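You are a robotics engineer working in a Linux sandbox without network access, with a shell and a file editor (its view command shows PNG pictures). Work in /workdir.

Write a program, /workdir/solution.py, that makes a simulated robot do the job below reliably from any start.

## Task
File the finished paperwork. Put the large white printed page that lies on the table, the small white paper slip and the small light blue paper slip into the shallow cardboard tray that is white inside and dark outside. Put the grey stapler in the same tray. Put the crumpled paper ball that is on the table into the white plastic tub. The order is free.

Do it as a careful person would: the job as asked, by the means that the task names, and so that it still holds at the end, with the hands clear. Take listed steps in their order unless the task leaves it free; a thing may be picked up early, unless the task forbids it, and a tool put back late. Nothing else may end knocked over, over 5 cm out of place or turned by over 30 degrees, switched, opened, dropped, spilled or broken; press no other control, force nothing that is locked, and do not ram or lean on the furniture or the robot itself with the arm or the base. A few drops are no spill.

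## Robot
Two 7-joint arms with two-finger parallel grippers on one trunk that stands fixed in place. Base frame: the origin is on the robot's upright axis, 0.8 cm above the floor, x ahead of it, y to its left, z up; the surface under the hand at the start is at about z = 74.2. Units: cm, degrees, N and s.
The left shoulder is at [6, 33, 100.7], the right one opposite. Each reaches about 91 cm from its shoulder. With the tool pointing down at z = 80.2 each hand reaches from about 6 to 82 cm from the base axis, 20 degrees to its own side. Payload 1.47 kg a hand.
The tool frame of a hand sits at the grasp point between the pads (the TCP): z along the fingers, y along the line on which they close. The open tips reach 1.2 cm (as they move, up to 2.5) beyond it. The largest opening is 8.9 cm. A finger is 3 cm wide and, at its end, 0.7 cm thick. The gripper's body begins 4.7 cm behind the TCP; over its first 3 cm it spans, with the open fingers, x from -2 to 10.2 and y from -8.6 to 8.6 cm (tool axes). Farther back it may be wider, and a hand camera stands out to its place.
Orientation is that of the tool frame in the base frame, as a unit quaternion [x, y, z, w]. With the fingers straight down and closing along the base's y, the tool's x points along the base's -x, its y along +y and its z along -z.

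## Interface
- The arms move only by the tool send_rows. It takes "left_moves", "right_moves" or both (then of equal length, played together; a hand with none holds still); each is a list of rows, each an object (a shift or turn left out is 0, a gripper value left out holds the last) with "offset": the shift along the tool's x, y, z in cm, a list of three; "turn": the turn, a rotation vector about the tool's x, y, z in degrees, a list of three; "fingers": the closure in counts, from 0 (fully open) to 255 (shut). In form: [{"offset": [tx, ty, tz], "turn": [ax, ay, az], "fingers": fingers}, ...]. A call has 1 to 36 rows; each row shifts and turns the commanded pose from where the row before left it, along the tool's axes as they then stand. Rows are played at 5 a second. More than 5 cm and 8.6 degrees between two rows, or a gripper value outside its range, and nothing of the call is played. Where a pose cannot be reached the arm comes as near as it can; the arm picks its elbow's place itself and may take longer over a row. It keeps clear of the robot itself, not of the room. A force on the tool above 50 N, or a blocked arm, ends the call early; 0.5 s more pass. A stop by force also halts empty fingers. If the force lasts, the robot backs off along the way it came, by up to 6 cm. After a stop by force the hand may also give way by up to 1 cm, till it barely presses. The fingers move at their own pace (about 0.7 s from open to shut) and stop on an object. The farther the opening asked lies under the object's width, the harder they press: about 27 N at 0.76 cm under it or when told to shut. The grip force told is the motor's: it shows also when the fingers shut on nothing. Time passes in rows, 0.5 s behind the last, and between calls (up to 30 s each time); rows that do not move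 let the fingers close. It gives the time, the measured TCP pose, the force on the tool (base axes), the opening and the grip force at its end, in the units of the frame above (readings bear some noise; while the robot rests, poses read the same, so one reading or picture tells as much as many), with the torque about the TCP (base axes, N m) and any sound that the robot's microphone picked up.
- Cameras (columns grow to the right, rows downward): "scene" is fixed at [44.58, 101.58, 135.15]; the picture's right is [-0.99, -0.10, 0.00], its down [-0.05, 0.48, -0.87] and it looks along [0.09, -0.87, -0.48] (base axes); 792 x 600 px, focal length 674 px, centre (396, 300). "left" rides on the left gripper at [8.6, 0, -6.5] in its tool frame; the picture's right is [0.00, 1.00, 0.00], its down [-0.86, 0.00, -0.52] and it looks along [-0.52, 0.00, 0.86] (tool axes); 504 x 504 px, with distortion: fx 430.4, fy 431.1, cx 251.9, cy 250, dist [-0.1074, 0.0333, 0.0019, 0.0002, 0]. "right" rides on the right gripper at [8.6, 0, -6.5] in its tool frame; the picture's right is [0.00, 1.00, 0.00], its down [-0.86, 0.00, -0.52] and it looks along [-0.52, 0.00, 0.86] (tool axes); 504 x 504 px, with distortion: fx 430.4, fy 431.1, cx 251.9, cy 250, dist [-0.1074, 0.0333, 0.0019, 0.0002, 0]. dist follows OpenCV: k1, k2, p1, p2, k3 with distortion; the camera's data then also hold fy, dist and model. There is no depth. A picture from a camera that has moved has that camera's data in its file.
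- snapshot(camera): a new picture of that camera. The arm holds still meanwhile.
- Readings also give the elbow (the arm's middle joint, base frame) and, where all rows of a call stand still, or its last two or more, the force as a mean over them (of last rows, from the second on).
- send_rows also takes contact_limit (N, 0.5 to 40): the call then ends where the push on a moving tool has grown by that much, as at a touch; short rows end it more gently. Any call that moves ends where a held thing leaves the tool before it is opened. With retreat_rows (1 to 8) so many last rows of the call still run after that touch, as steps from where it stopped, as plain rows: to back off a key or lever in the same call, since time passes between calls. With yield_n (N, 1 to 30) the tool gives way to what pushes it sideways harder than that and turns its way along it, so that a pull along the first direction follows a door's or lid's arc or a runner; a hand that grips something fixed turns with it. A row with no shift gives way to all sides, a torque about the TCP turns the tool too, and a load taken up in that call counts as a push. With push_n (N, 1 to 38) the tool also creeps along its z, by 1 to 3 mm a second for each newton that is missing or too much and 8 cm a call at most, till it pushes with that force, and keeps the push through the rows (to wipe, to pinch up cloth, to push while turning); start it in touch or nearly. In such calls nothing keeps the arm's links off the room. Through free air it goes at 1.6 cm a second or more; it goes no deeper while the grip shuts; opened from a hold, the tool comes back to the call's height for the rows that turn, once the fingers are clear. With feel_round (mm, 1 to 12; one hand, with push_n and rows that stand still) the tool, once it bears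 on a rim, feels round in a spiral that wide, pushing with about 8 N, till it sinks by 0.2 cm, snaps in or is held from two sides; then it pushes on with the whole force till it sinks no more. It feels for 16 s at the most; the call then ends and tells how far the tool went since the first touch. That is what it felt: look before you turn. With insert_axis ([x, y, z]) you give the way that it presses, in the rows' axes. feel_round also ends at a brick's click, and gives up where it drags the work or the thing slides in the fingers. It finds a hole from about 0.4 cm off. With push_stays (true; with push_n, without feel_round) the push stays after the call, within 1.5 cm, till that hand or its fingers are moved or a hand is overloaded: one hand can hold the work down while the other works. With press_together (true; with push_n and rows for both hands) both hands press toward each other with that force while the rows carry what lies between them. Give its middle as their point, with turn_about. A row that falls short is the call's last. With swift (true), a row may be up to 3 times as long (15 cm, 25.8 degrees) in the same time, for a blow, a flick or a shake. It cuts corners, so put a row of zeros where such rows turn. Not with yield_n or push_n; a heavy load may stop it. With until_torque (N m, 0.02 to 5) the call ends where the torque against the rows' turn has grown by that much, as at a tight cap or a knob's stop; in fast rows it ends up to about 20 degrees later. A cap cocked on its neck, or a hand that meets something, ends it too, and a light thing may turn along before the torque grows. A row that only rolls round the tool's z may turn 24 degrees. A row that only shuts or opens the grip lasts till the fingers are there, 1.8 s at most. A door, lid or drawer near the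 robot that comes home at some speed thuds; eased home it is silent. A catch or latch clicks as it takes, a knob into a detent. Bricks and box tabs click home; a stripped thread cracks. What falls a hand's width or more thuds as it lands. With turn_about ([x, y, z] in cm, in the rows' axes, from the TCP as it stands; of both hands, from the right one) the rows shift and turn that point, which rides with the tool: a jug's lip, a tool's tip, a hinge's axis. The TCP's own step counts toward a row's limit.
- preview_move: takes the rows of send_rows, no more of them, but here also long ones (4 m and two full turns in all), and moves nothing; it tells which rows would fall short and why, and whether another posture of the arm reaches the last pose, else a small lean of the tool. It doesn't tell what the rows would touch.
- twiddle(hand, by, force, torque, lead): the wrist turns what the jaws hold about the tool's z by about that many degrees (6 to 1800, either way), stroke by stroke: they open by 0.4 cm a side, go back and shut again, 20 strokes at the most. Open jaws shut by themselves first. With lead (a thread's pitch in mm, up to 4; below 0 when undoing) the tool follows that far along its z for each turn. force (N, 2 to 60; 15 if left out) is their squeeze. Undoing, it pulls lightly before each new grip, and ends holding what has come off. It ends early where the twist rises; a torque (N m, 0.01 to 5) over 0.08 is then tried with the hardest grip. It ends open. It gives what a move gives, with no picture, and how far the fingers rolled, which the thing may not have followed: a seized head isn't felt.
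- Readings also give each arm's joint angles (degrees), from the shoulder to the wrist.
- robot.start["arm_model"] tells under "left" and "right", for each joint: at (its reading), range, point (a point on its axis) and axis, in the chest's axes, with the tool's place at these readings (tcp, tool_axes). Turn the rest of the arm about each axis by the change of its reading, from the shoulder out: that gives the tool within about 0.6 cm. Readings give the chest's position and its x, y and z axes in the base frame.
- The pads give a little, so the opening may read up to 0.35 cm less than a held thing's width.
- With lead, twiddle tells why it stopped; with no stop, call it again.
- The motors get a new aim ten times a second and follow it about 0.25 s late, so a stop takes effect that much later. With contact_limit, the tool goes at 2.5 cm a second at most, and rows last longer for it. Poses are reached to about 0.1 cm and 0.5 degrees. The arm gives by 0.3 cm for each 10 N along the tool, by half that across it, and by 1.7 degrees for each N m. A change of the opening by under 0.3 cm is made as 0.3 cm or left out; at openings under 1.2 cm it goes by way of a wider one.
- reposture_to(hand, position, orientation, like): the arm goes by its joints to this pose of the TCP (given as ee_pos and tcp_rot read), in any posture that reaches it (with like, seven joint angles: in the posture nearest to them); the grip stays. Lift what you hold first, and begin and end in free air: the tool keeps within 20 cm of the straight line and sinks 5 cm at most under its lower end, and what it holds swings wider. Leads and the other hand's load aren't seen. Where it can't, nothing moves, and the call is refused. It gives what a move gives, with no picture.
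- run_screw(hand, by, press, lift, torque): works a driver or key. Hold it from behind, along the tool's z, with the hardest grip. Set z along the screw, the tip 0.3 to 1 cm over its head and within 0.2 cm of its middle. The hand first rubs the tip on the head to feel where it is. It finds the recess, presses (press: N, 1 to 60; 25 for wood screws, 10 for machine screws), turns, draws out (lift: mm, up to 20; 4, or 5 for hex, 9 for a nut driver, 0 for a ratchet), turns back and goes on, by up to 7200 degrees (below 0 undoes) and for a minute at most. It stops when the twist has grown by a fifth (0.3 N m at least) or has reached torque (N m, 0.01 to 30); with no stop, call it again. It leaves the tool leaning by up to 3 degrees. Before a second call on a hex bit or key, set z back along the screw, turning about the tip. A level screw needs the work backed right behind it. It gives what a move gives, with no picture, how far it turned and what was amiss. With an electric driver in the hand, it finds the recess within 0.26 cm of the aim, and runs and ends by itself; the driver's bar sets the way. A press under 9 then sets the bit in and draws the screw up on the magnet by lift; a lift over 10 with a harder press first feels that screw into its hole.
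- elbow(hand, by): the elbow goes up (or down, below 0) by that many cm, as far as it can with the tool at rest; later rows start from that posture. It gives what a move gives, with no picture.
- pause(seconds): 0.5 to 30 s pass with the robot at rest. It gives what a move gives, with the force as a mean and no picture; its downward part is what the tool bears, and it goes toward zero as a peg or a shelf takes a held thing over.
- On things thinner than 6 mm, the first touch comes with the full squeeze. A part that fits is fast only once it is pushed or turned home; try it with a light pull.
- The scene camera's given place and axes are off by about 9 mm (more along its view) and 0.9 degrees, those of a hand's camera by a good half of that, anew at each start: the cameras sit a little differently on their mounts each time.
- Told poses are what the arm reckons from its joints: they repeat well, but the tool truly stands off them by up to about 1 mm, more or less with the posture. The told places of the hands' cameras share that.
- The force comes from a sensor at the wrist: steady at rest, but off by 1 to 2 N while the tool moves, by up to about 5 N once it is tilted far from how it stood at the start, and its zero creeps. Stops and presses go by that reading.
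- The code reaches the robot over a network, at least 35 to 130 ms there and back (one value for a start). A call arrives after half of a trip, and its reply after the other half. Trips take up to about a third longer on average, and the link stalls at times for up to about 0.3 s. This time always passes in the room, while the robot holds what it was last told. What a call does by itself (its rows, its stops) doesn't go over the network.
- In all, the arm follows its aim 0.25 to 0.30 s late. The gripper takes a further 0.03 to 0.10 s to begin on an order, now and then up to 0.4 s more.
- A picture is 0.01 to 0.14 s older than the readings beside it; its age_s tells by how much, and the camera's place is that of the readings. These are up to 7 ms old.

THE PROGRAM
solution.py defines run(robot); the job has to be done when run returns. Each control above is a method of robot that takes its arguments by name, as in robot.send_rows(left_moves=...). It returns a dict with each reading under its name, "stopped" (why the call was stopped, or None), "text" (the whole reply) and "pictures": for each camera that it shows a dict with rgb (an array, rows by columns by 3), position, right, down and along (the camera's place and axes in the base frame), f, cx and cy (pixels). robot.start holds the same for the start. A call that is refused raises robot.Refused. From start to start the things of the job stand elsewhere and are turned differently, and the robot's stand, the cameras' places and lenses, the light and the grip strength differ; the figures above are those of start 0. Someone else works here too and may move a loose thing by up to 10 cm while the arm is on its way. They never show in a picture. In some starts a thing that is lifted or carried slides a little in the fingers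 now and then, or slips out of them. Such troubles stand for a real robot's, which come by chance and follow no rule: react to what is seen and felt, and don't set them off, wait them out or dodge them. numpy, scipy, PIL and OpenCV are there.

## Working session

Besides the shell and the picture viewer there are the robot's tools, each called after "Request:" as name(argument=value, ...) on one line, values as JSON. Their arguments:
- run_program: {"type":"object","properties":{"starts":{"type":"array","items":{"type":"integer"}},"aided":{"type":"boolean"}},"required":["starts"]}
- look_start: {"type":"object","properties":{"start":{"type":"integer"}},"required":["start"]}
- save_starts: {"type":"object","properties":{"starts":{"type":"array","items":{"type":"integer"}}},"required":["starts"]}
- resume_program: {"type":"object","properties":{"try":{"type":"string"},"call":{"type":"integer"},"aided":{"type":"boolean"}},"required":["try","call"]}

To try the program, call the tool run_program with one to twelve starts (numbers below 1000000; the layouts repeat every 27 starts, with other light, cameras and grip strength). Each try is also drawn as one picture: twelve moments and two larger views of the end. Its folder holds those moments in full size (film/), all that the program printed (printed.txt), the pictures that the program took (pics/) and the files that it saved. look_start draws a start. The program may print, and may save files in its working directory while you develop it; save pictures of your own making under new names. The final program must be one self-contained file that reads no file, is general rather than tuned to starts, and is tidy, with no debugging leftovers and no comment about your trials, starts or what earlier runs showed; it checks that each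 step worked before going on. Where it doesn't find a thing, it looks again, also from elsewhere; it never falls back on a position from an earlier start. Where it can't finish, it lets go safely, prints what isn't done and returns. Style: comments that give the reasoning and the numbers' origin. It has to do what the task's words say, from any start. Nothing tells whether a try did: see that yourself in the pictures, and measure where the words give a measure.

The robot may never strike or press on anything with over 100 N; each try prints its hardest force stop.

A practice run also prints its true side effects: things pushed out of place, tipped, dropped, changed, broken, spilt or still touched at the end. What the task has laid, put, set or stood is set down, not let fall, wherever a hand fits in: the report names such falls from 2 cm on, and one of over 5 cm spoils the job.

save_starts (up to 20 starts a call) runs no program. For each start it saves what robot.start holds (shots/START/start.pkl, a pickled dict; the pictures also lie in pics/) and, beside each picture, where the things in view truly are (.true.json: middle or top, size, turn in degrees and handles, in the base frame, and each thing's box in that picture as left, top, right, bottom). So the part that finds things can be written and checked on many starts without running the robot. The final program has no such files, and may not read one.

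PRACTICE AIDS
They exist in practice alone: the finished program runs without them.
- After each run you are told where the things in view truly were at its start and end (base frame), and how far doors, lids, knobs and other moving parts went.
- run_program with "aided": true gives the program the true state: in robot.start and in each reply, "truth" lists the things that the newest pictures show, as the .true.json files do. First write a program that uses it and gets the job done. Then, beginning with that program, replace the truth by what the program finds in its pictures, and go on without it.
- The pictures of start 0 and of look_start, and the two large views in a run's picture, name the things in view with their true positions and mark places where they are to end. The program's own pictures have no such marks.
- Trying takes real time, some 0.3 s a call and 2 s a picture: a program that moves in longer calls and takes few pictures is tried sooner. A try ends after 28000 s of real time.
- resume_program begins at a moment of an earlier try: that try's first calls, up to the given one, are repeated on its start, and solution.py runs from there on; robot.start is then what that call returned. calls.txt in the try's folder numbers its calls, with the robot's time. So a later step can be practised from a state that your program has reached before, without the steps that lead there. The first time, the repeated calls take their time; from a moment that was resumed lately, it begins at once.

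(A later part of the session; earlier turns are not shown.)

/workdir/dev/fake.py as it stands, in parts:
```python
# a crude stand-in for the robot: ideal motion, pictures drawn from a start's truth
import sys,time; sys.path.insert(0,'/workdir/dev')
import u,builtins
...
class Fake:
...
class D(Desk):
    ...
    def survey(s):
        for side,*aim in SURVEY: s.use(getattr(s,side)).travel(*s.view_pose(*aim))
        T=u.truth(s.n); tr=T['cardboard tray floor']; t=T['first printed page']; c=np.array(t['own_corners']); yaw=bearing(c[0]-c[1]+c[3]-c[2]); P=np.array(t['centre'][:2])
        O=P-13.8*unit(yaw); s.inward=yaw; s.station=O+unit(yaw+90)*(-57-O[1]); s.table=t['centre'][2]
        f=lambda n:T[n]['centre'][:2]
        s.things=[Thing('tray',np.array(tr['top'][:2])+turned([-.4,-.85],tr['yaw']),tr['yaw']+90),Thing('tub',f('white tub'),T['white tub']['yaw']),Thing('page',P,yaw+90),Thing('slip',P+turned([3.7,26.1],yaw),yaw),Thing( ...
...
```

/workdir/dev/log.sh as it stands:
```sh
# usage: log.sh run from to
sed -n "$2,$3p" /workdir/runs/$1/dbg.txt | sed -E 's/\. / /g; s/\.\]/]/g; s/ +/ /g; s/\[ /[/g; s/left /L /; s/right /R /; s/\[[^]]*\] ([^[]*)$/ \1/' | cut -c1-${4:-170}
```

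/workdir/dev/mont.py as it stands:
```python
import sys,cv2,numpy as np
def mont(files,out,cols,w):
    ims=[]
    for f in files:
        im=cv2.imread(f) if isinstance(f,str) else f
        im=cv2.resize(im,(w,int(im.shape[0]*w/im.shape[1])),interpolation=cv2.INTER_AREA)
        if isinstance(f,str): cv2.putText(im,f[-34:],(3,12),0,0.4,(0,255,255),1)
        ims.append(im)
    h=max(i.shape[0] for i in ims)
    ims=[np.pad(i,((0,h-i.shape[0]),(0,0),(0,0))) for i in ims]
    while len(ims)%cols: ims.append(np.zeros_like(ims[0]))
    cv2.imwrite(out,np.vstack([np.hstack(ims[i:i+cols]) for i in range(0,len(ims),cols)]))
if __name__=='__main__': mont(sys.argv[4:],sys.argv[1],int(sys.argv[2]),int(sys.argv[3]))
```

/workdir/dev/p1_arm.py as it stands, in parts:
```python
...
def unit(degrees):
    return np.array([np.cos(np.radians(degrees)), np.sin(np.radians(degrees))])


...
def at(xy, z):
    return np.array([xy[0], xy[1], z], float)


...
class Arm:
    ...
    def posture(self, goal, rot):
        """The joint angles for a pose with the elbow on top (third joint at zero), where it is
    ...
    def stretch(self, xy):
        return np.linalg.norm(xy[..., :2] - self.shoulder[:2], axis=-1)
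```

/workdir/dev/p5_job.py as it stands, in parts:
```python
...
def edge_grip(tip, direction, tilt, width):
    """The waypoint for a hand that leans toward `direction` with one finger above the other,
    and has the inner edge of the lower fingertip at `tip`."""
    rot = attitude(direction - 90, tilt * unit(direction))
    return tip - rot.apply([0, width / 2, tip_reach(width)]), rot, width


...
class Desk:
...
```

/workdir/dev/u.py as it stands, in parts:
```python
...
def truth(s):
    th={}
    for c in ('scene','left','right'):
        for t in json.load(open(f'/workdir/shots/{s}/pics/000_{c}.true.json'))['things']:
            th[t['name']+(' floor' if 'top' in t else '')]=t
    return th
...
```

Request:
run_program(starts=[129,200,201,202,203,204,205,206])

```text
start 129: the program ran to its end; ended at 403 s after 197 calls; force stops 0; side effects: waste was dropped, not set down; paper ball was let fall 12 cm into its place; picture: runs/014_start129/film.png
truly, at the start (base frame, cm): first printed page middle [34.1, -27.3, 74.6], its own corners [[45.7, -10.0, 74.6], [24.1, -9.0, 74.6], [22.5, -44.6, 75.0], [44.1, -45.5, 74.8]], 100% lying open; cardboard tray top [66.9, -25.3, 74.9], turned 178.0 degrees; loose job slip middle [38.9, -1.4, 74.7], its own corners [[33.4, -4.8, 74.6], [43.9, -5.5, 74.6], [44.4, 1.9, 74.6], [33.9, 2.6, 74.6]], 100% lying open; loose order slip middle [65.1, 3.7, 74.6], its own corners [[61.5, 9.0, 74.6], [61.3, -1.5, 74.6], [68.7, -1.6, 74.6], [68.9, 8.9, 74.6]], 100% lying open; stapler middle [44.0, -53.6, 75.4], turned -92.0 degrees; paper ball middle [48.9, 21.1, 76.6], turned -87.0 degrees; white tub middle [36.1, 28.5, 79.6], turned 85.0 degrees
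truly, at the end (base frame, cm): first printed page middle [66.6, -25.3, 74.9], its own corners [[78.3, -8.0, 74.8], [56.7, -7.0, 74.8], [55.0, -42.5, 75.4], [76.6, -43.6, 75.2]], 100% lying open; cardboard tray top [66.9, -25.3, 74.9], turned 178.0 degrees; loose job slip middle [67.3, -16.4, 74.9], its own corners [[70.8, -21.8, 74.9], [71.1, -11.3, 74.9], [63.7, -11.1, 74.9], [63.4, -21.6, 74.9]], 100% lying open; loose order slip middle [66.9, -28.7, 75.1], its own corners [[63.3, -23.4, 75.0], [63.0, -33.8, 75.2], [70.4, -34.0, 75.5], [70.7, -23.6, 75.0]], 99% lying open; stapler middle [65.6, -38.2, 75.9], turned -91.0 degrees; paper ball middle [38.4, 32.3, 77.1], turned -25.0 degrees; white tub middle [36.1, 28.5, 79.6], turned 85.0 degrees
truly, parts that move: stapler arm turns from 0 (shut) to 5 (open) degrees: -0 at the start, -0 to -0 on the way, -0 at the end; staple carrier turns from 0 (shut) to 10 (open) degrees: -0 at the start, -0 to -0 on the way, -0 at the end; punch lever turns from 0 (shut) to 17 (open) degrees: -0 at the start, -0 to -0 on the way, -0 at the end; ink pad lid turns from 0 (shut) to 178 (open) degrees: 178 at the start, 178 to 178 on the way, 178 at the end; staple magazine slides from 0 (shut) to 60 (open) mm: 0 at the start, 0 to 0 on the way, -0 at the end

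start 200: the program ran to its end; ended at 723 s after 342 calls; force stops 0; side effects: none; picture: runs/014_start200/film.png
truly, at the start (base frame, cm): first printed page middle [47.9, -13.7, 74.3], its own corners [[58.5, 4.2, 74.3], [36.9, 4.0, 74.3], [37.3, -31.6, 74.6], [58.8, -31.4, 74.4]], 100% lying open; cardboard tray top [80.5, -9.9, 74.6], turned -179.0 degrees; loose job slip middle [51.2, 12.4, 74.3], its own corners [[45.9, 8.7, 74.3], [56.4, 8.6, 74.3], [56.5, 16.0, 74.3], [46.0, 16.1, 74.3]], 100% lying open; loose order slip middle [77.1, 19.0, 74.3], its own corners [[73.2, 24.1, 74.3], [73.6, 13.6, 74.3], [81.0, 13.9, 74.3], [80.6, 24.4, 74.3]], 100% lying open; stapler middle [59.3, -39.5, 75.1], turned -89.0 degrees; paper ball middle [58.3, 11.7, 76.3], turned -9.0 degrees; white tub middle [54.8, 30.5, 79.3], turned -179.0 degrees
truly, at the end (base frame, cm): first printed page middle [43.1, -57.2, 74.3], its own corners [[54.2, -39.6, 74.3], [32.6, -39.3, 74.3], [32.1, -74.9, 74.6], [53.7, -75.2, 74.4]], 100% lying open; cardboard tray top [80.5, -9.9, 74.6], turned -179.0 degrees; loose job slip middle [51.2, 12.4, 74.3], its own corners [[46.0, 8.7, 74.3], [56.4, 8.6, 74.3], [56.5, 16.0, 74.3], [46.0, 16.1, 74.3]], 100% lying open; loose order slip middle [77.1, 19.0, 74.3], its own corners [[73.2, 24.1, 74.3], [73.6, 13.6, 74.3], [81.0, 13.9, 74.3], [80.6, 24.4, 74.3]], 100% lying open; stapler middle [79.4, -23.1, 75.5], turned -89.0 degrees; paper ball middle [54.9, 32.3, 76.6], turned -64.0 degrees; white tub middle [54.8, 30.5, 79.3], turned -179.0 degrees
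truly, parts that move: stapler arm turns from 0 (shut) to 5 (open) degrees: -0 at the start, -0 to -0 on the way, -0 at the end; staple carrier turns from 0 (shut) to 10 (open) degrees: -0 at the start, -0 to -0 on the way, -0 at the end; staple magazine slides from 0 (shut) to 60 (open) mm: 0 at the start, 0 to 0 on the way, -0 at the end; punch lever turns from 0 (shut) to 17 (open) degrees: -0 at the start, -0 to -0 on the way, -0 at the end; ink pad lid turns from 0 (shut) to 178 (open) degrees: 178 at the start, 178 to 178 on the way, 178 at the end

start 201: the program ran to its end; ended at 439 s after 204 calls; force stops 0; side effects: waste was dropped, not set down; paper ball was let fall 12 cm into its place; picture: runs/014_start201/film.png
truly, at the start (base frame, cm): first printed page middle [36.5, -17.9, 74.4], its own corners [[46.9, 0.2, 74.4], [25.3, -0.3, 74.4], [26.1, -35.9, 74.7], [47.7, -35.4, 74.5]], 100% lying open; cardboard tray top [69.1, -13.7, 74.6], turned -178.0 degrees; loose job slip middle [39.6, 8.3, 74.4], its own corners [[34.3, 4.6, 74.4], [44.8, 4.6, 74.4], [44.8, 12.0, 74.4], [34.3, 12.0, 74.4]], 100% lying open; loose order slip middle [65.4, 15.1, 74.4], its own corners [[61.4, 20.2, 74.4], [61.9, 9.7, 74.4], [69.3, 10.1, 74.4], [68.8, 20.6, 74.4]], 100% lying open; stapler middle [48.2, -43.5, 75.1], turned -88.0 degrees; paper ball middle [31.5, 4.5, 76.4], turned 48.0 degrees; white tub middle [41.6, 32.0, 79.3], turned -173.0 degrees
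truly, at the end (base frame, cm): first printed page middle [69.2, -13.9, 74.7], its own corners [[79.4, 4.2, 74.6], [57.8, 3.5, 74.5], [59.0, -32.0, 75.1], [80.6, -31.3, 75.0]], 100% lying open; cardboard tray top [69.1, -13.7, 74.6], turned -178.0 degrees; loose job slip middle [68.9, -4.8, 74.7], its own corners [[72.6, -10.0, 74.7], [72.5, 0.5, 74.6], [65.1, 0.4, 74.6], [65.2, -10.1, 74.7]], 100% lying open; loose order slip middle [69.0, -17.0, 74.8], its own corners [[65.2, -11.8, 74.7], [65.4, -22.3, 74.8], [72.8, -22.2, 74.8], [72.6, -11.7, 74.7]], 100% lying open; stapler middle [68.0, -26.8, 75.6], turned -88.0 degrees; paper ball middle [48.9, 36.5, 76.7], turned -170.0 degrees; white tub middle [41.6, 32.0, 79.3], turned -173.0 degrees
truly, parts that move: stapler arm turns from 0 (shut) to 5 (open) degrees: -0 at the start, -0 to -0 on the way, -0 at the end; staple carrier turns from 0 (shut) to 10 (open) degrees: -0 at the start, -0 to -0 on the way, -0 at the end; staple magazine slides from 0 (shut) to 60 (open) mm: 0 at the start, 0 to 0 on the way, -0 at the end; ink pad lid turns from 0 (shut) to 178 (open) degrees: 178 at the start, 178 to 178 on the way, 178 at the end; punch lever turns from 0 (shut) to 17 (open) degrees: -0 at the start, -0 to -0 on the way, -0 at the end

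start 202: the program ran to its end; ended at 397 s after 178 calls; force stops 0; side effects: waste was dropped, not set down; paper ball was let fall 11 cm into its place; picture: runs/014_start202/film.png
truly, at the start (base frame, cm): first printed page middle [43.0, -17.5, 74.1], its own corners [[55.5, -0.8, 74.1], [34.0, 1.3, 74.1], [30.5, -34.1, 74.5], [51.9, -36.3, 74.3]], 100% lying open; cardboard tray top [75.8, -17.3, 74.4], turned 175.0 degrees; loose job slip middle [49.2, 8.1, 74.2], its own corners [[43.5, 5.0, 74.1], [53.9, 3.8, 74.1], [54.8, 11.1, 74.1], [44.4, 12.4, 74.2]], 100% lying open; loose order slip middle [75.6, 11.8, 74.2], its own corners [[72.3, 17.3, 74.1], [71.5, 6.8, 74.1], [78.9, 6.3, 74.1], [79.7, 16.8, 74.1]], 100% lying open; stapler middle [51.5, -44.3, 74.9], turned -95.0 degrees; paper ball middle [60.1, 11.6, 76.2], turned -21.0 degrees; white tub middle [54.9, 32.7, 79.1], turned 173.0 degrees
truly, at the end (base frame, cm): first printed page middle [75.5, -17.4, 74.5], its own corners [[88.1, -0.8, 74.3], [66.6, 1.4, 74.3], [63.0, -34.0, 74.9], [84.5, -36.2, 74.8]], 100% lying open; cardboard tray top [75.8, -17.3, 74.4], turned 175.0 degrees; loose job slip middle [76.5, -8.5, 74.5], its own corners [[79.7, -14.0, 74.5], [80.7, -3.6, 74.4], [73.3, -2.9, 74.4], [72.3, -13.4, 74.5]], 100% lying open; loose order slip middle [75.2, -20.6, 74.6], its own corners [[72.0, -15.0, 74.5], [71.0, -25.4, 74.6], [78.3, -26.2, 74.6], [79.4, -15.7, 74.5]], 100% lying open; stapler middle [74.3, -30.3, 75.4], turned -95.0 degrees; paper ball middle [62.9, 30.8, 76.5], turned 82.0 degrees; white tub middle [54.9, 32.7, 79.1], turned 173.0 degrees
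truly, parts that move: stapler arm turns from 0 (shut) to 5 (open) degrees: -0 at the start, -0 to -0 on the way, -0 at the end; staple carrier turns from 0 (shut) to 10 (open) degrees: -0 at the start, -0 to -0 on the way, -0 at the end; staple magazine slides from 0 (shut) to 60 (open) mm: 0 at the start, 0 to 0 on the way, -0 at the end; punch lever turns from 0 (shut) to 17 (open) degrees: -0 at the start, -0 to -0 on the way, -0 at the end; ink pad lid turns from 0 (shut) to 178 (open) degrees: 178 at the start, 178 to 178 on the way, 178 at the end

start 203: the program ran to its end; ended at 371 s after 171 calls; force stops 0; side effects: none; picture: runs/014_start203/film.png
truly, at the start (base frame, cm): first printed page middle [37.9, -33.3, 75.8], its own corners [[48.3, -15.2, 75.8], [26.7, -15.7, 75.8], [27.5, -51.3, 76.2], [49.1, -50.8, 76.0]], 100% lying open; cardboard tray top [70.5, -29.1, 76.1], turned -178.0 degrees; loose job slip middle [41.0, -7.2, 75.9], its own corners [[35.7, -10.9, 75.8], [46.2, -10.9, 75.8], [46.2, -3.5, 75.8], [35.7, -3.5, 75.8]], 100% lying open; loose order slip middle [66.7, -0.2, 75.9], its own corners [[62.8, 4.8, 75.8], [63.3, -5.7, 75.8], [70.7, -5.3, 75.8], [70.2, 5.2, 75.8]], 100% lying open; stapler middle [49.6, -58.9, 76.6], turned -88.0 degrees; paper ball middle [51.5, -4.9, 77.8], turned 111.0 degrees; white tub middle [34.9, 18.0, 80.8], turned 160.0 degrees
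truly, at the end (base frame, cm): first printed page middle [70.3, -29.1, 76.2], its own corners [[80.5, -10.9, 76.0], [58.9, -11.6, 76.0], [60.1, -47.2, 76.6], [81.7, -46.5, 76.5]], 100% lying open; cardboard tray top [70.5, -29.1, 76.1], turned -178.0 degrees; loose job slip middle [70.4, -20.5, 76.2], its own corners [[74.2, -25.6, 76.2], [73.9, -15.1, 76.1], [66.5, -15.3, 76.1], [66.8, -25.8, 76.2]], 100% lying open; loose order slip middle [70.6, -31.8, 76.2], its own corners [[74.5, -36.9, 76.2], [74.1, -26.4, 76.2], [66.7, -26.7, 76.2], [67.1, -37.2, 76.2]], 100% lying open; stapler middle [70.5, -42.1, 77.1], turned -88.0 degrees; paper ball middle [35.6, 20.2, 78.1], turned 37.0 degrees; white tub middle [34.9, 18.0, 80.8], turned 160.0 degrees
truly, parts that move: stapler arm turns from 0 (shut) to 5 (open) degrees: -0 at the start, -0 to -0 on the way, -0 at the end; staple carrier turns from 0 (shut) to 10 (open) degrees: -0 at the start, -0 to -0 on the way, -0 at the end; staple magazine slides from 0 (shut) to 60 (open) mm: 0 at the start, 0 to 0 on the way, -0 at the end; punch lever turns from 0 (shut) to 17 (open) degrees: -0 at the start, -0 to -0 on the way, -0 at the end; ink pad lid turns from 0 (shut) to 178 (open) degrees: 178 at the start, 178 to 178 on the way, 178 at the end

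start 204: the program ran to its end; ended at 387 s after 177 calls; force stops 0; side effects: none; picture: runs/014_start204/film.png
truly, at the start (base frame, cm): first printed page middle [33.8, -24.7, 75.7], its own corners [[45.4, -7.4, 75.7], [23.8, -6.4, 75.7], [22.3, -42.0, 76.1], [43.8, -42.9, 75.9]], 100% lying open; cardboard tray top [63.4, -24.5, 76.0], turned -7.0 degrees; loose job slip middle [38.6, 1.2, 75.8], its own corners [[33.2, -2.2, 75.7], [43.6, -2.9, 75.7], [44.1, 4.5, 75.7], [33.7, 5.2, 75.7]], 100% lying open; loose order slip middle [64.8, 6.4, 75.7], its own corners [[61.2, 11.7, 75.7], [61.0, 1.2, 75.7], [68.4, 1.1, 75.7], [68.6, 11.6, 75.7]], 100% lying open; stapler middle [43.8, -51.0, 76.5], turned -92.0 degrees; paper ball middle [51.1, 7.7, 77.7], turned -174.0 degrees; white tub middle [33.6, 32.6, 80.7], turned 26.0 degrees; cardboard tray middle [63.0, -25.3, 78.2], turned -7.0 degrees
truly, at the end (base frame, cm): first printed page middle [63.1, -24.6, 76.1], its own corners [[76.1, -8.3, 76.2], [54.7, -5.5, 75.9], [50.2, -40.8, 76.2], [71.6, -43.6, 76.4]], 100% lying open; cardboard tray top [63.3, -24.5, 76.0], turned -7.0 degrees; loose job slip middle [64.4, -15.8, 76.1], its own corners [[67.4, -21.4, 76.1], [68.8, -11.0, 76.1], [61.4, -10.1, 76.0], [60.1, -20.5, 76.0]], 100% lying open; loose order slip middle [63.0, -27.6, 76.1], its own corners [[66.0, -33.3, 76.1], [67.3, -22.9, 76.1], [60.0, -21.9, 76.0], [58.7, -32.4, 76.0]], 100% lying open; stapler middle [61.6, -37.2, 76.9], turned -91.0 degrees; paper ball middle [32.5, 34.6, 78.0], turned 150.0 degrees; white tub middle [33.7, 32.6, 80.7], turned 26.0 degrees
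truly, parts that move: stapler arm turns from 0 (shut) to 5 (open) degrees: -0 at the start, -0 to -0 on the way, -0 at the end; staple carrier turns from 0 (shut) to 10 (open) degrees: -0 at the start, -0 to -0 on the way, -0 at the end; staple magazine slides from 0 (shut) to 60 (open) mm: 0 at the start, 0 to 0 on the way, -0 at the end; punch lever turns from 0 (shut) to 17 (open) degrees: -0 at the start, -0 to -0 on the way, -0 at the end; ink pad lid turns from 0 (shut) to 178 (open) degrees: 178 at the start, 178 to 178 on the way, 178 at the end

start 205: the program ran to its end; ended at 395 s after 179 calls; force stops 0; side effects: waste was dropped, not set down; paper ball was let fall 11 cm into its place; picture: runs/014_start205/film.png
truly, at the start (base frame, cm): first printed page middle [33.9, -20.7, 75.4], its own corners [[45.4, -3.3, 75.4], [23.8, -2.5, 75.4], [22.5, -38.1, 75.7], [44.0, -38.9, 75.5]], 100% lying open; cardboard tray top [66.7, -18.5, 75.6], turned 179.0 degrees; loose job slip middle [38.6, 5.2, 75.4], its own corners [[33.1, 1.8, 75.4], [43.6, 1.2, 75.4], [44.0, 8.6, 75.4], [33.6, 9.2, 75.4]], 100% lying open; loose order slip middle [64.7, 10.5, 75.4], its own corners [[61.1, 15.8, 75.4], [61.0, 5.3, 75.4], [68.4, 5.3, 75.4], [68.5, 15.7, 75.4]], 100% lying open; stapler middle [44.1, -47.0, 76.1], turned -91.0 degrees; paper ball middle [57.1, 19.8, 77.4], turned 23.0 degrees; white tub middle [31.5, 36.0, 80.3], turned 119.0 degrees
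truly, at the end (base frame, cm): first printed page middle [66.6, -18.7, 75.7], its own corners [[78.2, -1.4, 75.6], [56.7, -0.4, 75.5], [55.0, -36.0, 76.1], [76.5, -37.0, 76.0]], 100% lying open; cardboard tray top [66.7, -18.5, 75.6], turned 179.0 degrees; loose job slip middle [66.8, -9.5, 75.7], its own corners [[70.3, -14.9, 75.7], [70.8, -4.4, 75.6], [63.4, -4.1, 75.6], [62.9, -14.6, 75.7]], 100% lying open; loose order slip middle [66.5, -21.4, 75.8], its own corners [[63.0, -16.1, 75.7], [62.6, -26.6, 75.8], [70.0, -26.8, 75.8], [70.4, -16.3, 75.7]], 100% lying open; stapler middle [64.8, -31.4, 76.6], turned -91.0 degrees; paper ball middle [31.3, 42.6, 78.1], turned 156.0 degrees; white tub middle [31.5, 36.0, 80.3], turned 119.0 degrees
truly, parts that move: stapler arm turns from 0 (shut) to 5 (open) degrees: -0 at the start, -0 to -0 on the way, -0 at the end; staple carrier turns from 0 (shut) to 10 (open) degrees: -0 at the start, -0 to -0 on the way, -0 at the end; staple magazine slides from 0 (shut) to 60 (open) mm: 0 at the start, 0 to 0 on the way, -0 at the end; punch lever turns from 0 (shut) to 17 (open) degrees: -0 at the start, -0 to -0 on the way, -0 at the end; ink pad lid turns from 0 (shut) to 178 (open) degrees: 178 at the start, 178 to 178 on the way, 178 at the end

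start 206: the program ran to its end; ended at 348 s after 166 calls; force stops 0; side effects: none; picture: runs/014_start206/film.png
truly, at the start (base frame, cm): first printed page middle [34.1, -37.7, 76.0], its own corners [[46.5, -20.9, 76.0], [25.0, -18.9, 76.0], [21.7, -54.4, 76.3], [43.2, -56.4, 76.1]], 100% lying open; cardboard tray top [67.0, -37.3, 76.2], turned 175.0 degrees; loose job slip middle [40.2, -12.1, 76.0], its own corners [[34.5, -15.1, 76.0], [44.9, -16.3, 76.0], [45.8, -9.0, 76.0], [35.4, -7.8, 76.0]], 100% lying open; loose order slip middle [66.6, -8.2, 76.0], its own corners [[63.2, -2.7, 76.0], [62.5, -13.2, 76.0], [69.9, -13.7, 76.0], [70.6, -3.2, 76.0]], 100% lying open; stapler middle [42.8, -64.4, 76.7], turned -95.0 degrees; paper ball middle [50.2, -14.3, 78.0], turned -172.0 degrees; white tub middle [47.6, 9.1, 80.9], turned -143.0 degrees; rubber stamp middle [59.0, 28.5, 79.8], turned -105.0 degrees
truly, at the end (base frame, cm): first printed page middle [66.6, -37.4, 76.3], its own corners [[78.9, -20.6, 76.2], [57.4, -18.7, 76.1], [54.4, -54.2, 76.7], [75.9, -56.0, 76.6]], 100% lying open; cardboard tray top [67.0, -37.3, 76.2], turned 175.0 degrees; loose job slip middle [67.8, -28.5, 76.3], its own corners [[71.0, -34.1, 76.3], [71.9, -23.6, 76.2], [64.5, -23.0, 76.2], [63.6, -33.5, 76.3]], 100% lying open; loose order slip middle [66.6, -40.3, 76.4], its own corners [[69.8, -45.9, 76.4], [70.7, -35.4, 76.3], [63.4, -34.8, 76.3], [62.5, -45.3, 76.4]], 100% lying open; stapler middle [65.4, -50.2, 77.2], turned -94.0 degrees; paper ball middle [46.4, 10.7, 78.3], turned 179.0 degrees; white tub middle [47.6, 9.1, 80.9], turned -143.0 degrees
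truly, parts that move: stapler arm turns from 0 (shut) to 5 (open) degrees: -0 at the start, -0 to -0 on the way, -0 at the end; staple carrier turns from 0 (shut) to 10 (open) degrees: -0 at the start, -0 to -0 on the way, -0 at the end; staple magazine slides from 0 (shut) to 60 (open) mm: 0 at the start, 0 to 0 on the way, -0 at the end; ink pad lid turns from 0 (shut) to 178 (open) degrees: 178 at the start, 178 to 178 on the way, 178 at the end; punch lever turns from 0 (shut) to 17 (open) degrees: -0 at the start, -0 to -0 on the way, -0 at the end; punch pins slides from 0 (shut) to 9 (open) mm: -0 at the start, -0 to -0 on the way, -0 at the end
```

```bash
cd /workdir; for d in runs/014*; do echo "#### $d"; grep -nE 'Trouble|watch|changed|put away' $d/dbg.txt | sed -E 's/ +/ /g; s/(\.[0-9]{2})[0-9]+/\1/' | cut -c1-150 | tr '\n' '|'; echo; done
```

```text
#### runs/014_start129
35: watch tub 0.7 0.43 0.34 -0.14|41: changed 22.44|52: watch page 0.89 0.67 -0.66 -0.45|68: watch tray 0.81 0.8 -0.64 0.18|78: changed 175.13|115: watch tray 0.85 0.99 -0.73 0.15|123: changed 16.60|172: watch tray 0.81 0.93 -0.74 0.24|180: changed 21.94|191:Trouble with the stapler: it slipped out of the fingers|197: changed 0.21|214: watch tray 0.86 0.91 -0.71 0.14|220: changed 16.05|222:All is put away.|
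#### runs/014_start200
33: watch tub 0.91 0.22 -0.01 -0.19|39: changed 22.03|50: watch page 0.86 0.33 -0.3 -0.19|67:Trouble with the page: the right hand fell short by 9.4 cm|78: changed 0.0|88: watch page 0.76 0.53 -0.46 -0.48|104:Trouble with the page: the right hand fell short by 9.1 cm|115: changed 0.0|125: watch page 0.74 0.55 -0.47 -0.55|141:Trouble with the page: the right hand fell short by 9.3 cm|152: changed 0.0|158:Trouble with the slip: there is no free way for the slip|164: changed 0.0|171:Trouble with the slip: there is no free way for the slip|177: changed 0.0|183:Trouble with the slip: there is no free way for the slip|189: changed 0.0|196:Trouble with the slip: there is no free way for the slip|202: changed 0.0|208:Trouble with the slip: there is no free way for the slip|214: changed 0.0|221:Trouble with the slip: there is no free way for the slip|227: changed 0.0|238: watch tray 0.7 0.61 -0.33 0.01|244: changed 19.31|252: watch page 0.72 0.55 -0.43 -0.54|268:Trouble with the page: the right hand fell short by 9.3 cm|279: changed 0.0|287: watch page 0.74 0.47 -0.38 -0.47|303:Trouble with the page: the right hand fell short by 9.2 cm|314: changed 0.0|321: watch page 0.73 0.48 -0.41 -0.47|336:Trouble with the page: the right hand fell short by 9.3 cm|347: changed 0.0|351:Trouble with the slip: there is no free way for the slip|357: changed 0.0|361:Trouble with the slip: there is no free way for the slip|367: changed 0.0|371:Trouble with the slip: there is no free way for the slip|377: changed 0.07|382:Trouble with the slip: there is no free way for the slip|388: changed 0.02|392:Trouble with the slip: there is no free way for the slip|398: changed 0.05|402:Trouble with the slip: there is no free way for the slip|408: changed 0.10|410:Not put away: page, slip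, slip|
#### runs/014_start201
33: watch tub 0.92 0.27 -0.23 0.13|39: changed 12.85|52: watch page 0.81 1.14 1.08 -0.19|72: watch tray 0.56 1.25 0.92 -0.25|78: watch tray 0.18 0.59 -0.52 -0.15|85: watch tray 0.61 0.97 0.95 -0.18|95: changed 181.28|132: watch tray 0.61 1.28 0.9 -0.23|143: changed 17.68|190: watch tray 0.6 1.29 0.94 -0.24|201: changed 21.65|213: watch tray 0.62 1.26 0.91 -0.19|222: changed 16.32|224:All is put away.|
#### runs/014_start202
36: watch tub 0.79 0.17 0.04 -0.14|42: changed 20.77|53: watch page 0.96 0.42 -0.38 0.03|70: watch tray 0.77 0.64 -0.5 0.39|80: changed 178.22|116: watch tray 0.78 0.75 -0.53 0.39|123: changed 15.03|173: watch tray 0.87 0.74 -0.56 0.39|180: changed 17.66|191: watch tray 0.89 0.65 -0.52 0.47|197: changed 15.71|199:All is put away.|
#### runs/014_start203
33: watch tub 0.89 0.2 0.04 -0.19|34: left 73.6 [35.54 20.04 79.76] [-109. -3. -8.] 3.08 [-0.6 0.3 0.4] [ 17. -8. 4. 158. 17. 30. -104.] [ 7. 32. 130.] stopped in row 33 (left hand): t|39: changed 20.23|51: watch page 0.97 0.46 -0.03 0.44|67: watch tray 0.77 0.69 -0.09 0.58|77: changed 187.86|113: watch tray 0.85 0.66 -0.03 0.56|121: changed 17.51|165: watch tray 0.81 0.58 -0.05 0.54|173: changed 24.35|184: watch tray 0.8 0.72 -0.01 0.64|190: changed 16.87|192:All is put away.|
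#### runs/014_start204
34: watch tub 0.86 0.32 0.17 -0.26|35: left 75.0 [32.84 34.33 79.75] [-64. 4. -7.] 3.31 [-0.1 0.5 0.1] [ 2. -21. -10. 171. 9. 27. -79.] [ 0. 34. 130.] stopped in row 33 (left hand): the|40: changed 19.78|52: watch page 0.9 0.4 -0.17 0.38|68: watch tray 0.7 0.67 -0.46 0.71|78: changed 200.56|114: watch tray 0.8 0.71 -0.44 0.76|122: changed 18.31|170: watch tray 0.74 0.87 -0.49 0.9|178: changed 25.45|190: watch tray 0.72 0.86 -0.41 0.92|196: changed 18.57|198:All is put away.|
#### runs/014_start205
33: watch tub 0.83 0.21 0.04 -0.21|34: left 74.1 [33.2 36.9 79.43] [-151. -7. -4.] 3.29 [-0.1 0.2 0.6] [ 21. -14. -33. 161. -9. 38. -154.] [ 4. 37. 130.] stopped in row 33 (left hand): |39: changed 18.92|52: watch page 1.0 0.27 0.26 0.11|69: watch tray 0.76 0.3 0.24 0.22|79: changed 200.70|116: watch tray 0.85 0.39 0.14 0.22|124: changed 16.80|173: watch tray 0.85 0.37 0.07 0.27|181: changed 26.52|192: watch tray 0.8 0.41 0.11 0.31|193: right 384.2 [ 65.18 -31.45 78.77] [-1. 0. 0.] 3.19 [-0.3 0.1 0.6] [ 5. 36. -4. 98. 3. 46. 1.] [ 27. -32. 121.] stopped in row 19 (right hand): th|198: changed 16.84|200:All is put away.|
#### runs/014_start206
34: watch tub 0.86 0.13 0.06 -0.07|40: changed 23.65|51: watch page 0.97 0.1 -0.06 0.1|67: watch tray 0.79 0.41 -0.02 0.33|77: changed 194.96|115: watch tray 0.84 0.37 -0.09 0.27|123: changed 20.49|160: watch tray 0.85 0.35 -0.09 0.27|168: changed 21.09|179: watch tray 0.83 0.41 -0.08 0.33|185: changed 15.65|187:All is put away.|
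```

```bash
cd /workdir && for s in 129 201 202 205 206; do echo "## $s"; n=$(grep -n 'watch tub' runs/014_start$s/dbg.txt | head -1 | cut -d: -f1); sh dev/log.sh 014_start$s $((n-4)) $((n+4)) 200; done; sed -n 34p runs/014_start205/dbg.txt | cut -c130-400; echo; sh dev/log.sh 014_start200 58 76;  sh dev/log.sh 014_start129 184 200
```

```text
## 129
 L 57.6 [48.85 20.74 77.68] [-16 -0 0] 7.99 [-0.2 0 0 ] [3 15 13 134 -6 32 5]  
 L 59.0 [48.87 20.77 77.85] [-16 -0 0] 3.57 [-1.8 0.9 4.7] [3 15 13 134 -6 32 5]  
 L 61.3 [48.86 20.7 90.57] [-16 0 0] 3.4 [0.2 0 -0.2] [2 -0 14 128 0 52 0]  
 L 63.5 [34.09 28.76 91.24] [-5 8 -1] 3.4 [-0.1 0 -0.4] [-0 -42 10 163 8 51 -2]  
 watch tub 0.7 0.43 0.34 -0.14
 L 70.8 [34.18 28.77 78.34] [-5 8 -1] 3.4 [-0.1 -0.1 0.1] [-1 -16 13 172 9 16 -2]  
 L 72.0 [34.21 28.76 78.36] [-5 8 -1] 4.96 [0.1 -0.2 0 ] [-0 -16 12 173 10 15 -2]  
 L 74.4 [34.06 28.78 90.62] [-5 8 -1] 4.96 [-0.1 0 -0.2] [0 -42 9 164 8 49 -2]  
 L 76.4 [30.94 29.39 117.16] [-8 24 -4] 8.84 [0 -0.2 -0.4] [0 -61 3 135 5 81 -6]  
## 201
 L 55.5 [31.88 3.91 77.51] [-48 0 0] 8.01 [-0.2 -0.2 0.1] [30 7 18 146 -6 27 4]  
 L 57.1 [31.87 3.92 77.75] [-49 0 -0] 3.61 [-1.6 1.1 5.8] [29 7 18 146 -5 28 3]  
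 L 59.5 [31.77 3.98 90.4 ] [-49 0 -0] 3.56 [-0.1 -0.2 -0.2] [29 -12 19 140 5 51 -4]  
 L 62.9 [41.3 33.69 91.35] [-83 1 -8] 3.56 [-0.4 -0.2 -0.1] [14 -20 -18 146 2 52 -88]  
 watch tub 0.92 0.27 -0.23 0.13
 L 70.2 [41.42 33.59 78.31] [-83 1 -8] 3.56 [-0.2 0 -0.3] [17 0 -20 153 17 27 -102]  
 L 71.6 [41.45 33.58 78.32] [-83 1 -8] 5.13 [-0.2 0 -0.2] [17 0 -21 153 18 28 -103]  
 L 74.0 [41.33 33.65 90.54] [-83 1 -8] 5.13 [0 0.3 0 ] [13 -19 -18 147 3 51 -89]  
 L 76.9 [36.43 31.78 117.04] [-2 25 -1] 8.89 [0.3 0 0 ] [-7 -51 5 132 6 74 -6]  
## 202
 L 62.2 [59.91 11.41 77.67] [-22 14 -6] 8.01 [0.1 -0.2 0.3] [8 30 13 117 -17 20 12]  
 L 63.5 [59.9 11.34 77.79] [-22 14 -6] 3.4 [-0.4 0.4 2.6] [9 30 13 117 -17 20 12]  
 L 66.7 [59.78 11.37 90.44] [-22 14 -6] 3.37 [0.3 -0.1 0.1] [4 16 19 114 -8 37 6]  
 L 71.7 [54.55 30.82 91.13] [83 1 8] 3.37 [0.1 -0.2 0.1] [5 7 1 119 -10 55 95]  
 watch tub 0.79 0.17 0.04 -0.14
 L 79.0 [54.65 30.6 78.15] [83 1 8] 3.37 [0.1 -0.2 0.9] [6 20 -1 124 -13 36 99]  
 L 80.2 [54.54 30.61 78.07] [83 1 8] 4.91 [0.1 -0.2 0.1] [6 20 -1 125 -13 35 99]  
 L 82.6 [54.67 30.62 90.24] [83 1 8] 4.96 [0.1 -0.1 0 ] [6 7 0 119 -10 54 95]  
 L 85.6 [49.37 32.62 116.85] [-1 25 -0] 8.87 [0.1 -0.1 0.1] [12 -27 -8 118 -6 63 4]  
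## 205
 L 55.9 [56.88 19.71 78.83] [-15 14 -4] 8.0 [0.1 -0.1 0.1] [15 20 -0 130 1 15 -1]  
 L 57.8 [56.91 19.76 78.97] [-15 14 -4] 3.29 [-1.4 0.3 3.9] [15 20 -0 130 1 15 -1]  
 L 60.2 [56.92 19.73 91.64] [-15 14 -4] 3.29 [0.3 0 -0.2] [15 5 -0 125 0 35 -0]  
 L 66.6 [33.03 36.74 92.28] [-151 -7 -4] 3.29 [0.2 -0.3 0.2] [18 -34 -25 151 -11 68 -149]  
 watch tub 0.83 0.21 0.04 -0.21
 L 74.1 [33.2 36.9 79.43] [-151 -7 -4] 3.29 [-0.1 0.2 0.6] [21 -14 -33 161 -9 38 -154]  stopped in row 33 (left hand): the force on the tool changed by as much as was asked; the commanded pose now lie
 L 75.3 [33.2 36.9 79.42] [-151 -7 -4] 4.88 [0 -0.1 -0.2] [21 -14 -33 161 -9 38 -154]  
 L 77.5 [33.08 36.9 91.42] [-151 -7 -4] 4.88 [-0.1 -0.3 -0.1] [18 -33 -26 152 -12 66 -149]  
 L 82.5 [26.22 35.31 118.04] [7 25 3] 8.88 [0.6 -0.4 -0.1] [-33 -70 6 134 15 92 -20]  
## 206
 L 58.0 [50.13 -14.07 79.43] [-47 10 -11] 8.0 [-0.2 0 -0.6] [34 38 15 100 -17 29 11]  
 L 59.5 [50.13 -14.05 79.57] [-47 10 -11] 3.68 [-0.7 0.1 1.6] [34 38 15 100 -17 30 11]  
 L 61.9 [50.19 -14.05 92.19] [-47 10 -11] 3.46 [-0.2 -0.2 -0.4] [31 27 19 95 -12 45 7]  
 L 65.0 [46.3 10.73 92.8 ] [-53 5 -6] 3.46 [0 -0.2 -0.2] [12 -4 16 130 6 47 -29]  
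 watch tub 0.86 0.13 0.06 -0.07
 L 72.4 [46.39 10.66 80.02] [-53 5 -6] 3.46 [-0.9 0.6 2.4] [13 12 15 137 0 25 -26]  
 L 73.6 [46.4 10.64 79.83] [-53 5 -6] 5.09 [-0.3 0.1 -0.2] [13 12 15 137 0 25 -26]  
 L 76.1 [46.36 10.75 92.08] [-53 5 -6] 5.09 [0.1 0.1 -0.2] [12 -3 16 131 6 46 -29]  
 L 78.2 [43.13 11.79 118.48] [-30 22 -12] 8.9 [-0.1 0.2 -0.6] [9 -28 15 116 10 67 -8]  
 130.] stopped in row 33 (left hand): the force on the tool changed by as much as was asked; the commanded pose now lies on the row's line, as far along as the tool got 

 R 107.9 [36.6 -57.04 116.72] [1 25 1] 8.89 [0.3 -1.2 -0.4] [-23 -32 -18 119 7 72 -42]  
 seen page 41.81 -56.87 91.5 0.99
 R 111.5 [29.26 -57.21 89.65] [-89 58 1] 8.89 [-1.1 -2.9 0.3] [-23 -40 -51 170 57 30 -32]  
 R 113.3 [29.22 -57.18 89.58] [-89 58 1] 8.89 [-1.1 -2.4 0.4] [-73 -24 -2 167 78 56 -45]  
 R 114.7 [29.1 -57.04 79.58] [-89 58 1] 5.0 [-1.3 -2.3 0.2] [-70 2 -4 162 94 56 -72]  
 R 118.5 [33.5 -57.1 78.4] [-89 58 2] 5.0 [-0.8 -2.6 0.5] [-65 7 -0 158 104 53 -73]  
 R 120.6 [31.82 -57.15 76.39] [-89 58 1] 0.17 [-0.8 -2.5 0.4] [-67 12 -2 158 104 56 -79]  
 R 125.6 [48.76 -56.52 101.8 ] [-89 0 0] 0.17 [0.4 0 -0.2] [-60 2 32 106 -1 72 61]  
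 R 131.7 [71.39 -19.51 102.44] [-89 0 -0] 0.17 [-0.1 0 0 ] [5 57 30 23 -26 103 106]  
Trouble with the page: the R hand fell short by 9.4 cm
 R 132.5 [71.38 -19.5 102.42] [-89 0 -0] 0.17 [0 0 0] [5 57 30 23 -26 103 106]  
 R 138.0 [48.79 -56.71 101.71] [-89 -0 -0] 0.17 [0 0 0.1] [-53 3 25 106 -1 72 61]  
 R 145.8 [39.64 -56.87 88.21] [-88 24 1] 0.17 [0.1 -0.9 0.2] [-54 -13 15 151 41 29 16]  
 R 151.8 [33.64 -57.05 77.1 ] [-88 58 1] 0.17 [-0.7 -2.8 0.6] [-57 11 -8 158 106 55 -77]  
 R 153.0 [33.62 -57.03 77.05] [-88 58 2] 1.75 [-0.7 -2.6 0.5] [-57 11 -8 158 106 55 -77]  
 R 154.8 [29.39 -57.14 79.71] [-88 58 1] 1.75 [-0.7 -2.5 0.3] [-61 2 -13 162 94 56 -72]  
 R 155.9 [29.3 -57.14 90.3 ] [-89 58 1] 1.75 [-0.8 -2.4 0.8] [-64 -26 -10 167 75 53 -42]  
 R 160.8 [61.13 -9.6 112.72] [1 45 1] 8.89 [-0.4 -2.5 0.4] [-62 -31 78 113 26 32 7]  
 R 163.3 [61.33 -9.49 112.52] [1 45 1] 8.89 [-0.5 -1.9 0.1] [25 -3 2 112 -34 34 48]  
 R 351.2 [43.98 -53.68 90.4 ] [-2 -0 -0] 8.87 [-0.1 0.2 -0.1] [-37 -2 9 131 0 52 -27]  
 seen stapler 44.44 -53.66 -1.7 0.75
 R 352.7 [44.43 -53.64 83.76] [-2 -0 -0] 6.49 [0.1 -0.1 -0.3] [-37 5 8 134 -2 41 -25]  
 R 355.9 [44.46 -53.65 77.46] [-2 -0 -0] 6.49 [-0.2 0.2 0 ] [-36 14 7 136 -4 30 -23]  
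 R 357.2 [44.43 -53.65 77.49] [-2 0 -0] 3.2 [0.4 0 0.2] [-36 14 8 136 -3 30 -24]  
 R 359.0 [44.49 -53.71 84.92] [-2 0 0] 3.2 [0.1 0 -1.3] [-36 4 8 134 -0 42 -26]  
 R 360.8 [55.21 -48.12 85 ] [-2 0 -0] 0.0 [-0.5 0 0 ] [-28 17 11 116 -5 47 -12]  stopped in row 6 (right hand): the held thing L the tool; the commanded pose is now the m
Trouble with the stapler: it slipped out of the fingers
 R 362.0 [55.2 -48.1 84.99] [-2 0 -0] 1.6 [-0.5 0.1 0.1] [-28 17 11 116 -5 47 -12]  
 R 363.8 [55.16 -48.12 90 ] [-2 0 -0] 1.6 [0.1 -0.1 -0.5] [-28 12 12 113 -3 54 -13]  
 R 364.6 [55.17 -48.12 90.56] [-2 0 -0] 1.6 [-0.4 0.3 -0.2] [-28 12 12 113 -3 55 -13]  
 R 367.2 [62.24 -24.2 117.13] [-3 25 -1] 8.84 [0 -0.4 -0.6] [-12 0 23 92 -7 64 16]  
 seen tray 67.46 -24.33 87.6 0.85
 changed 0.216
===== stapler
 R 369.9 [50.5 -46.58 95.07] [-17 24 -7] 8.84 [-0.3 0.3 0 ] [-21 -14 4 144 3 25 -3]  
 seen stapler 49.53 -50.14 176.3 0.66
```

```bash
cd /workdir/dev && cat > /tmp/r.py <<'EOF'
import sys; sys.path.insert(0,'/workdir/dev')
import fake; from fake import *
fake.print=lambda *a:0
import builtins; P=builtins.print
r=Fake(0); d=Desk(r); a=d.right
for z in (92,100):
  for tilt in (0,5,10,15,20,25):
    row=[]
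    for s in (58,61,64,67,70,73,76,79):
        xy=a.shoulder[:2]+s*unit(20); j=a.posture(*edge_grip(at(xy,z),0,tilt,0)[:2]); row.append(None if j is None else round(j[3]))
    P(z,tilt,row)
for n in range(27):
    t=u.truth(n)['cardboard tray floor']['top']; P(n,round(a.stretch(np.array(t[:2])-[8,0]),1),end='; ')
EOF
python3 /tmp/r.py; cd /workdir; ls runs/014_start202/film;  python3 dev/mont.py /tmp/m.png 4 400 $(ls runs/014_start201/pics/*.png | sed -n '15,17p;21,28p') runs/014_start129/pics/$(ls runs/014_start129/pics | grep png | tail -4 | head -1)
```

```text
92 0 [92, 82, 71, 56, None, None, None, None]
92 5 [99, 90, 80, 68, 52, None, None, None]
92 10 [105, 97, 88, 78, 66, 48, None, None]
92 15 [111, 103, 95, 86, 76, 62, 42, None]
92 20 [116, 109, 102, 93, 84, 73, 58, 30]
92 25 [121, 114, 107, 99, 90, 81, 69, 53]
100 0 [81, 70, 56, 23, None, None, None, None]
100 5 [88, 79, 68, 53, None, None, None, None]
100 10 [96, 87, 78, 66, 50, None, None, None]
100 15 [102, 95, 86, 76, 64, 46, None, None]
100 20 [108, 101, 93, 84, 74, 61, 40, None]
100 25 [114, 107, 100, 92, 82, 71, 57, 29]
0 57.7; 1 53.6; 2 53.1; 3 58.7; 4 59.2; 5 56.8; 6 63.3; 7 55.7; 8 65.7; 9 55.9; 10 57.0; 11 58.3; 12 58.4; 13 63.8; 14 60.7; 15 50.1; 16 54.7; 17 60.1; 18 51.5; 19 56.4; 20 55.2; 21 53.5; 22 56.4; 23 54.2; 24 56.0; 25 54.7; 26 53.0; 00_0s.png
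01_19s.png
02_46s.png
03_67s.png
04_94s.png
05_116s.png
06_155s.png
07_185s.png
08_236s.png
09_278s.png
10_357s.png
11_397s.png
```

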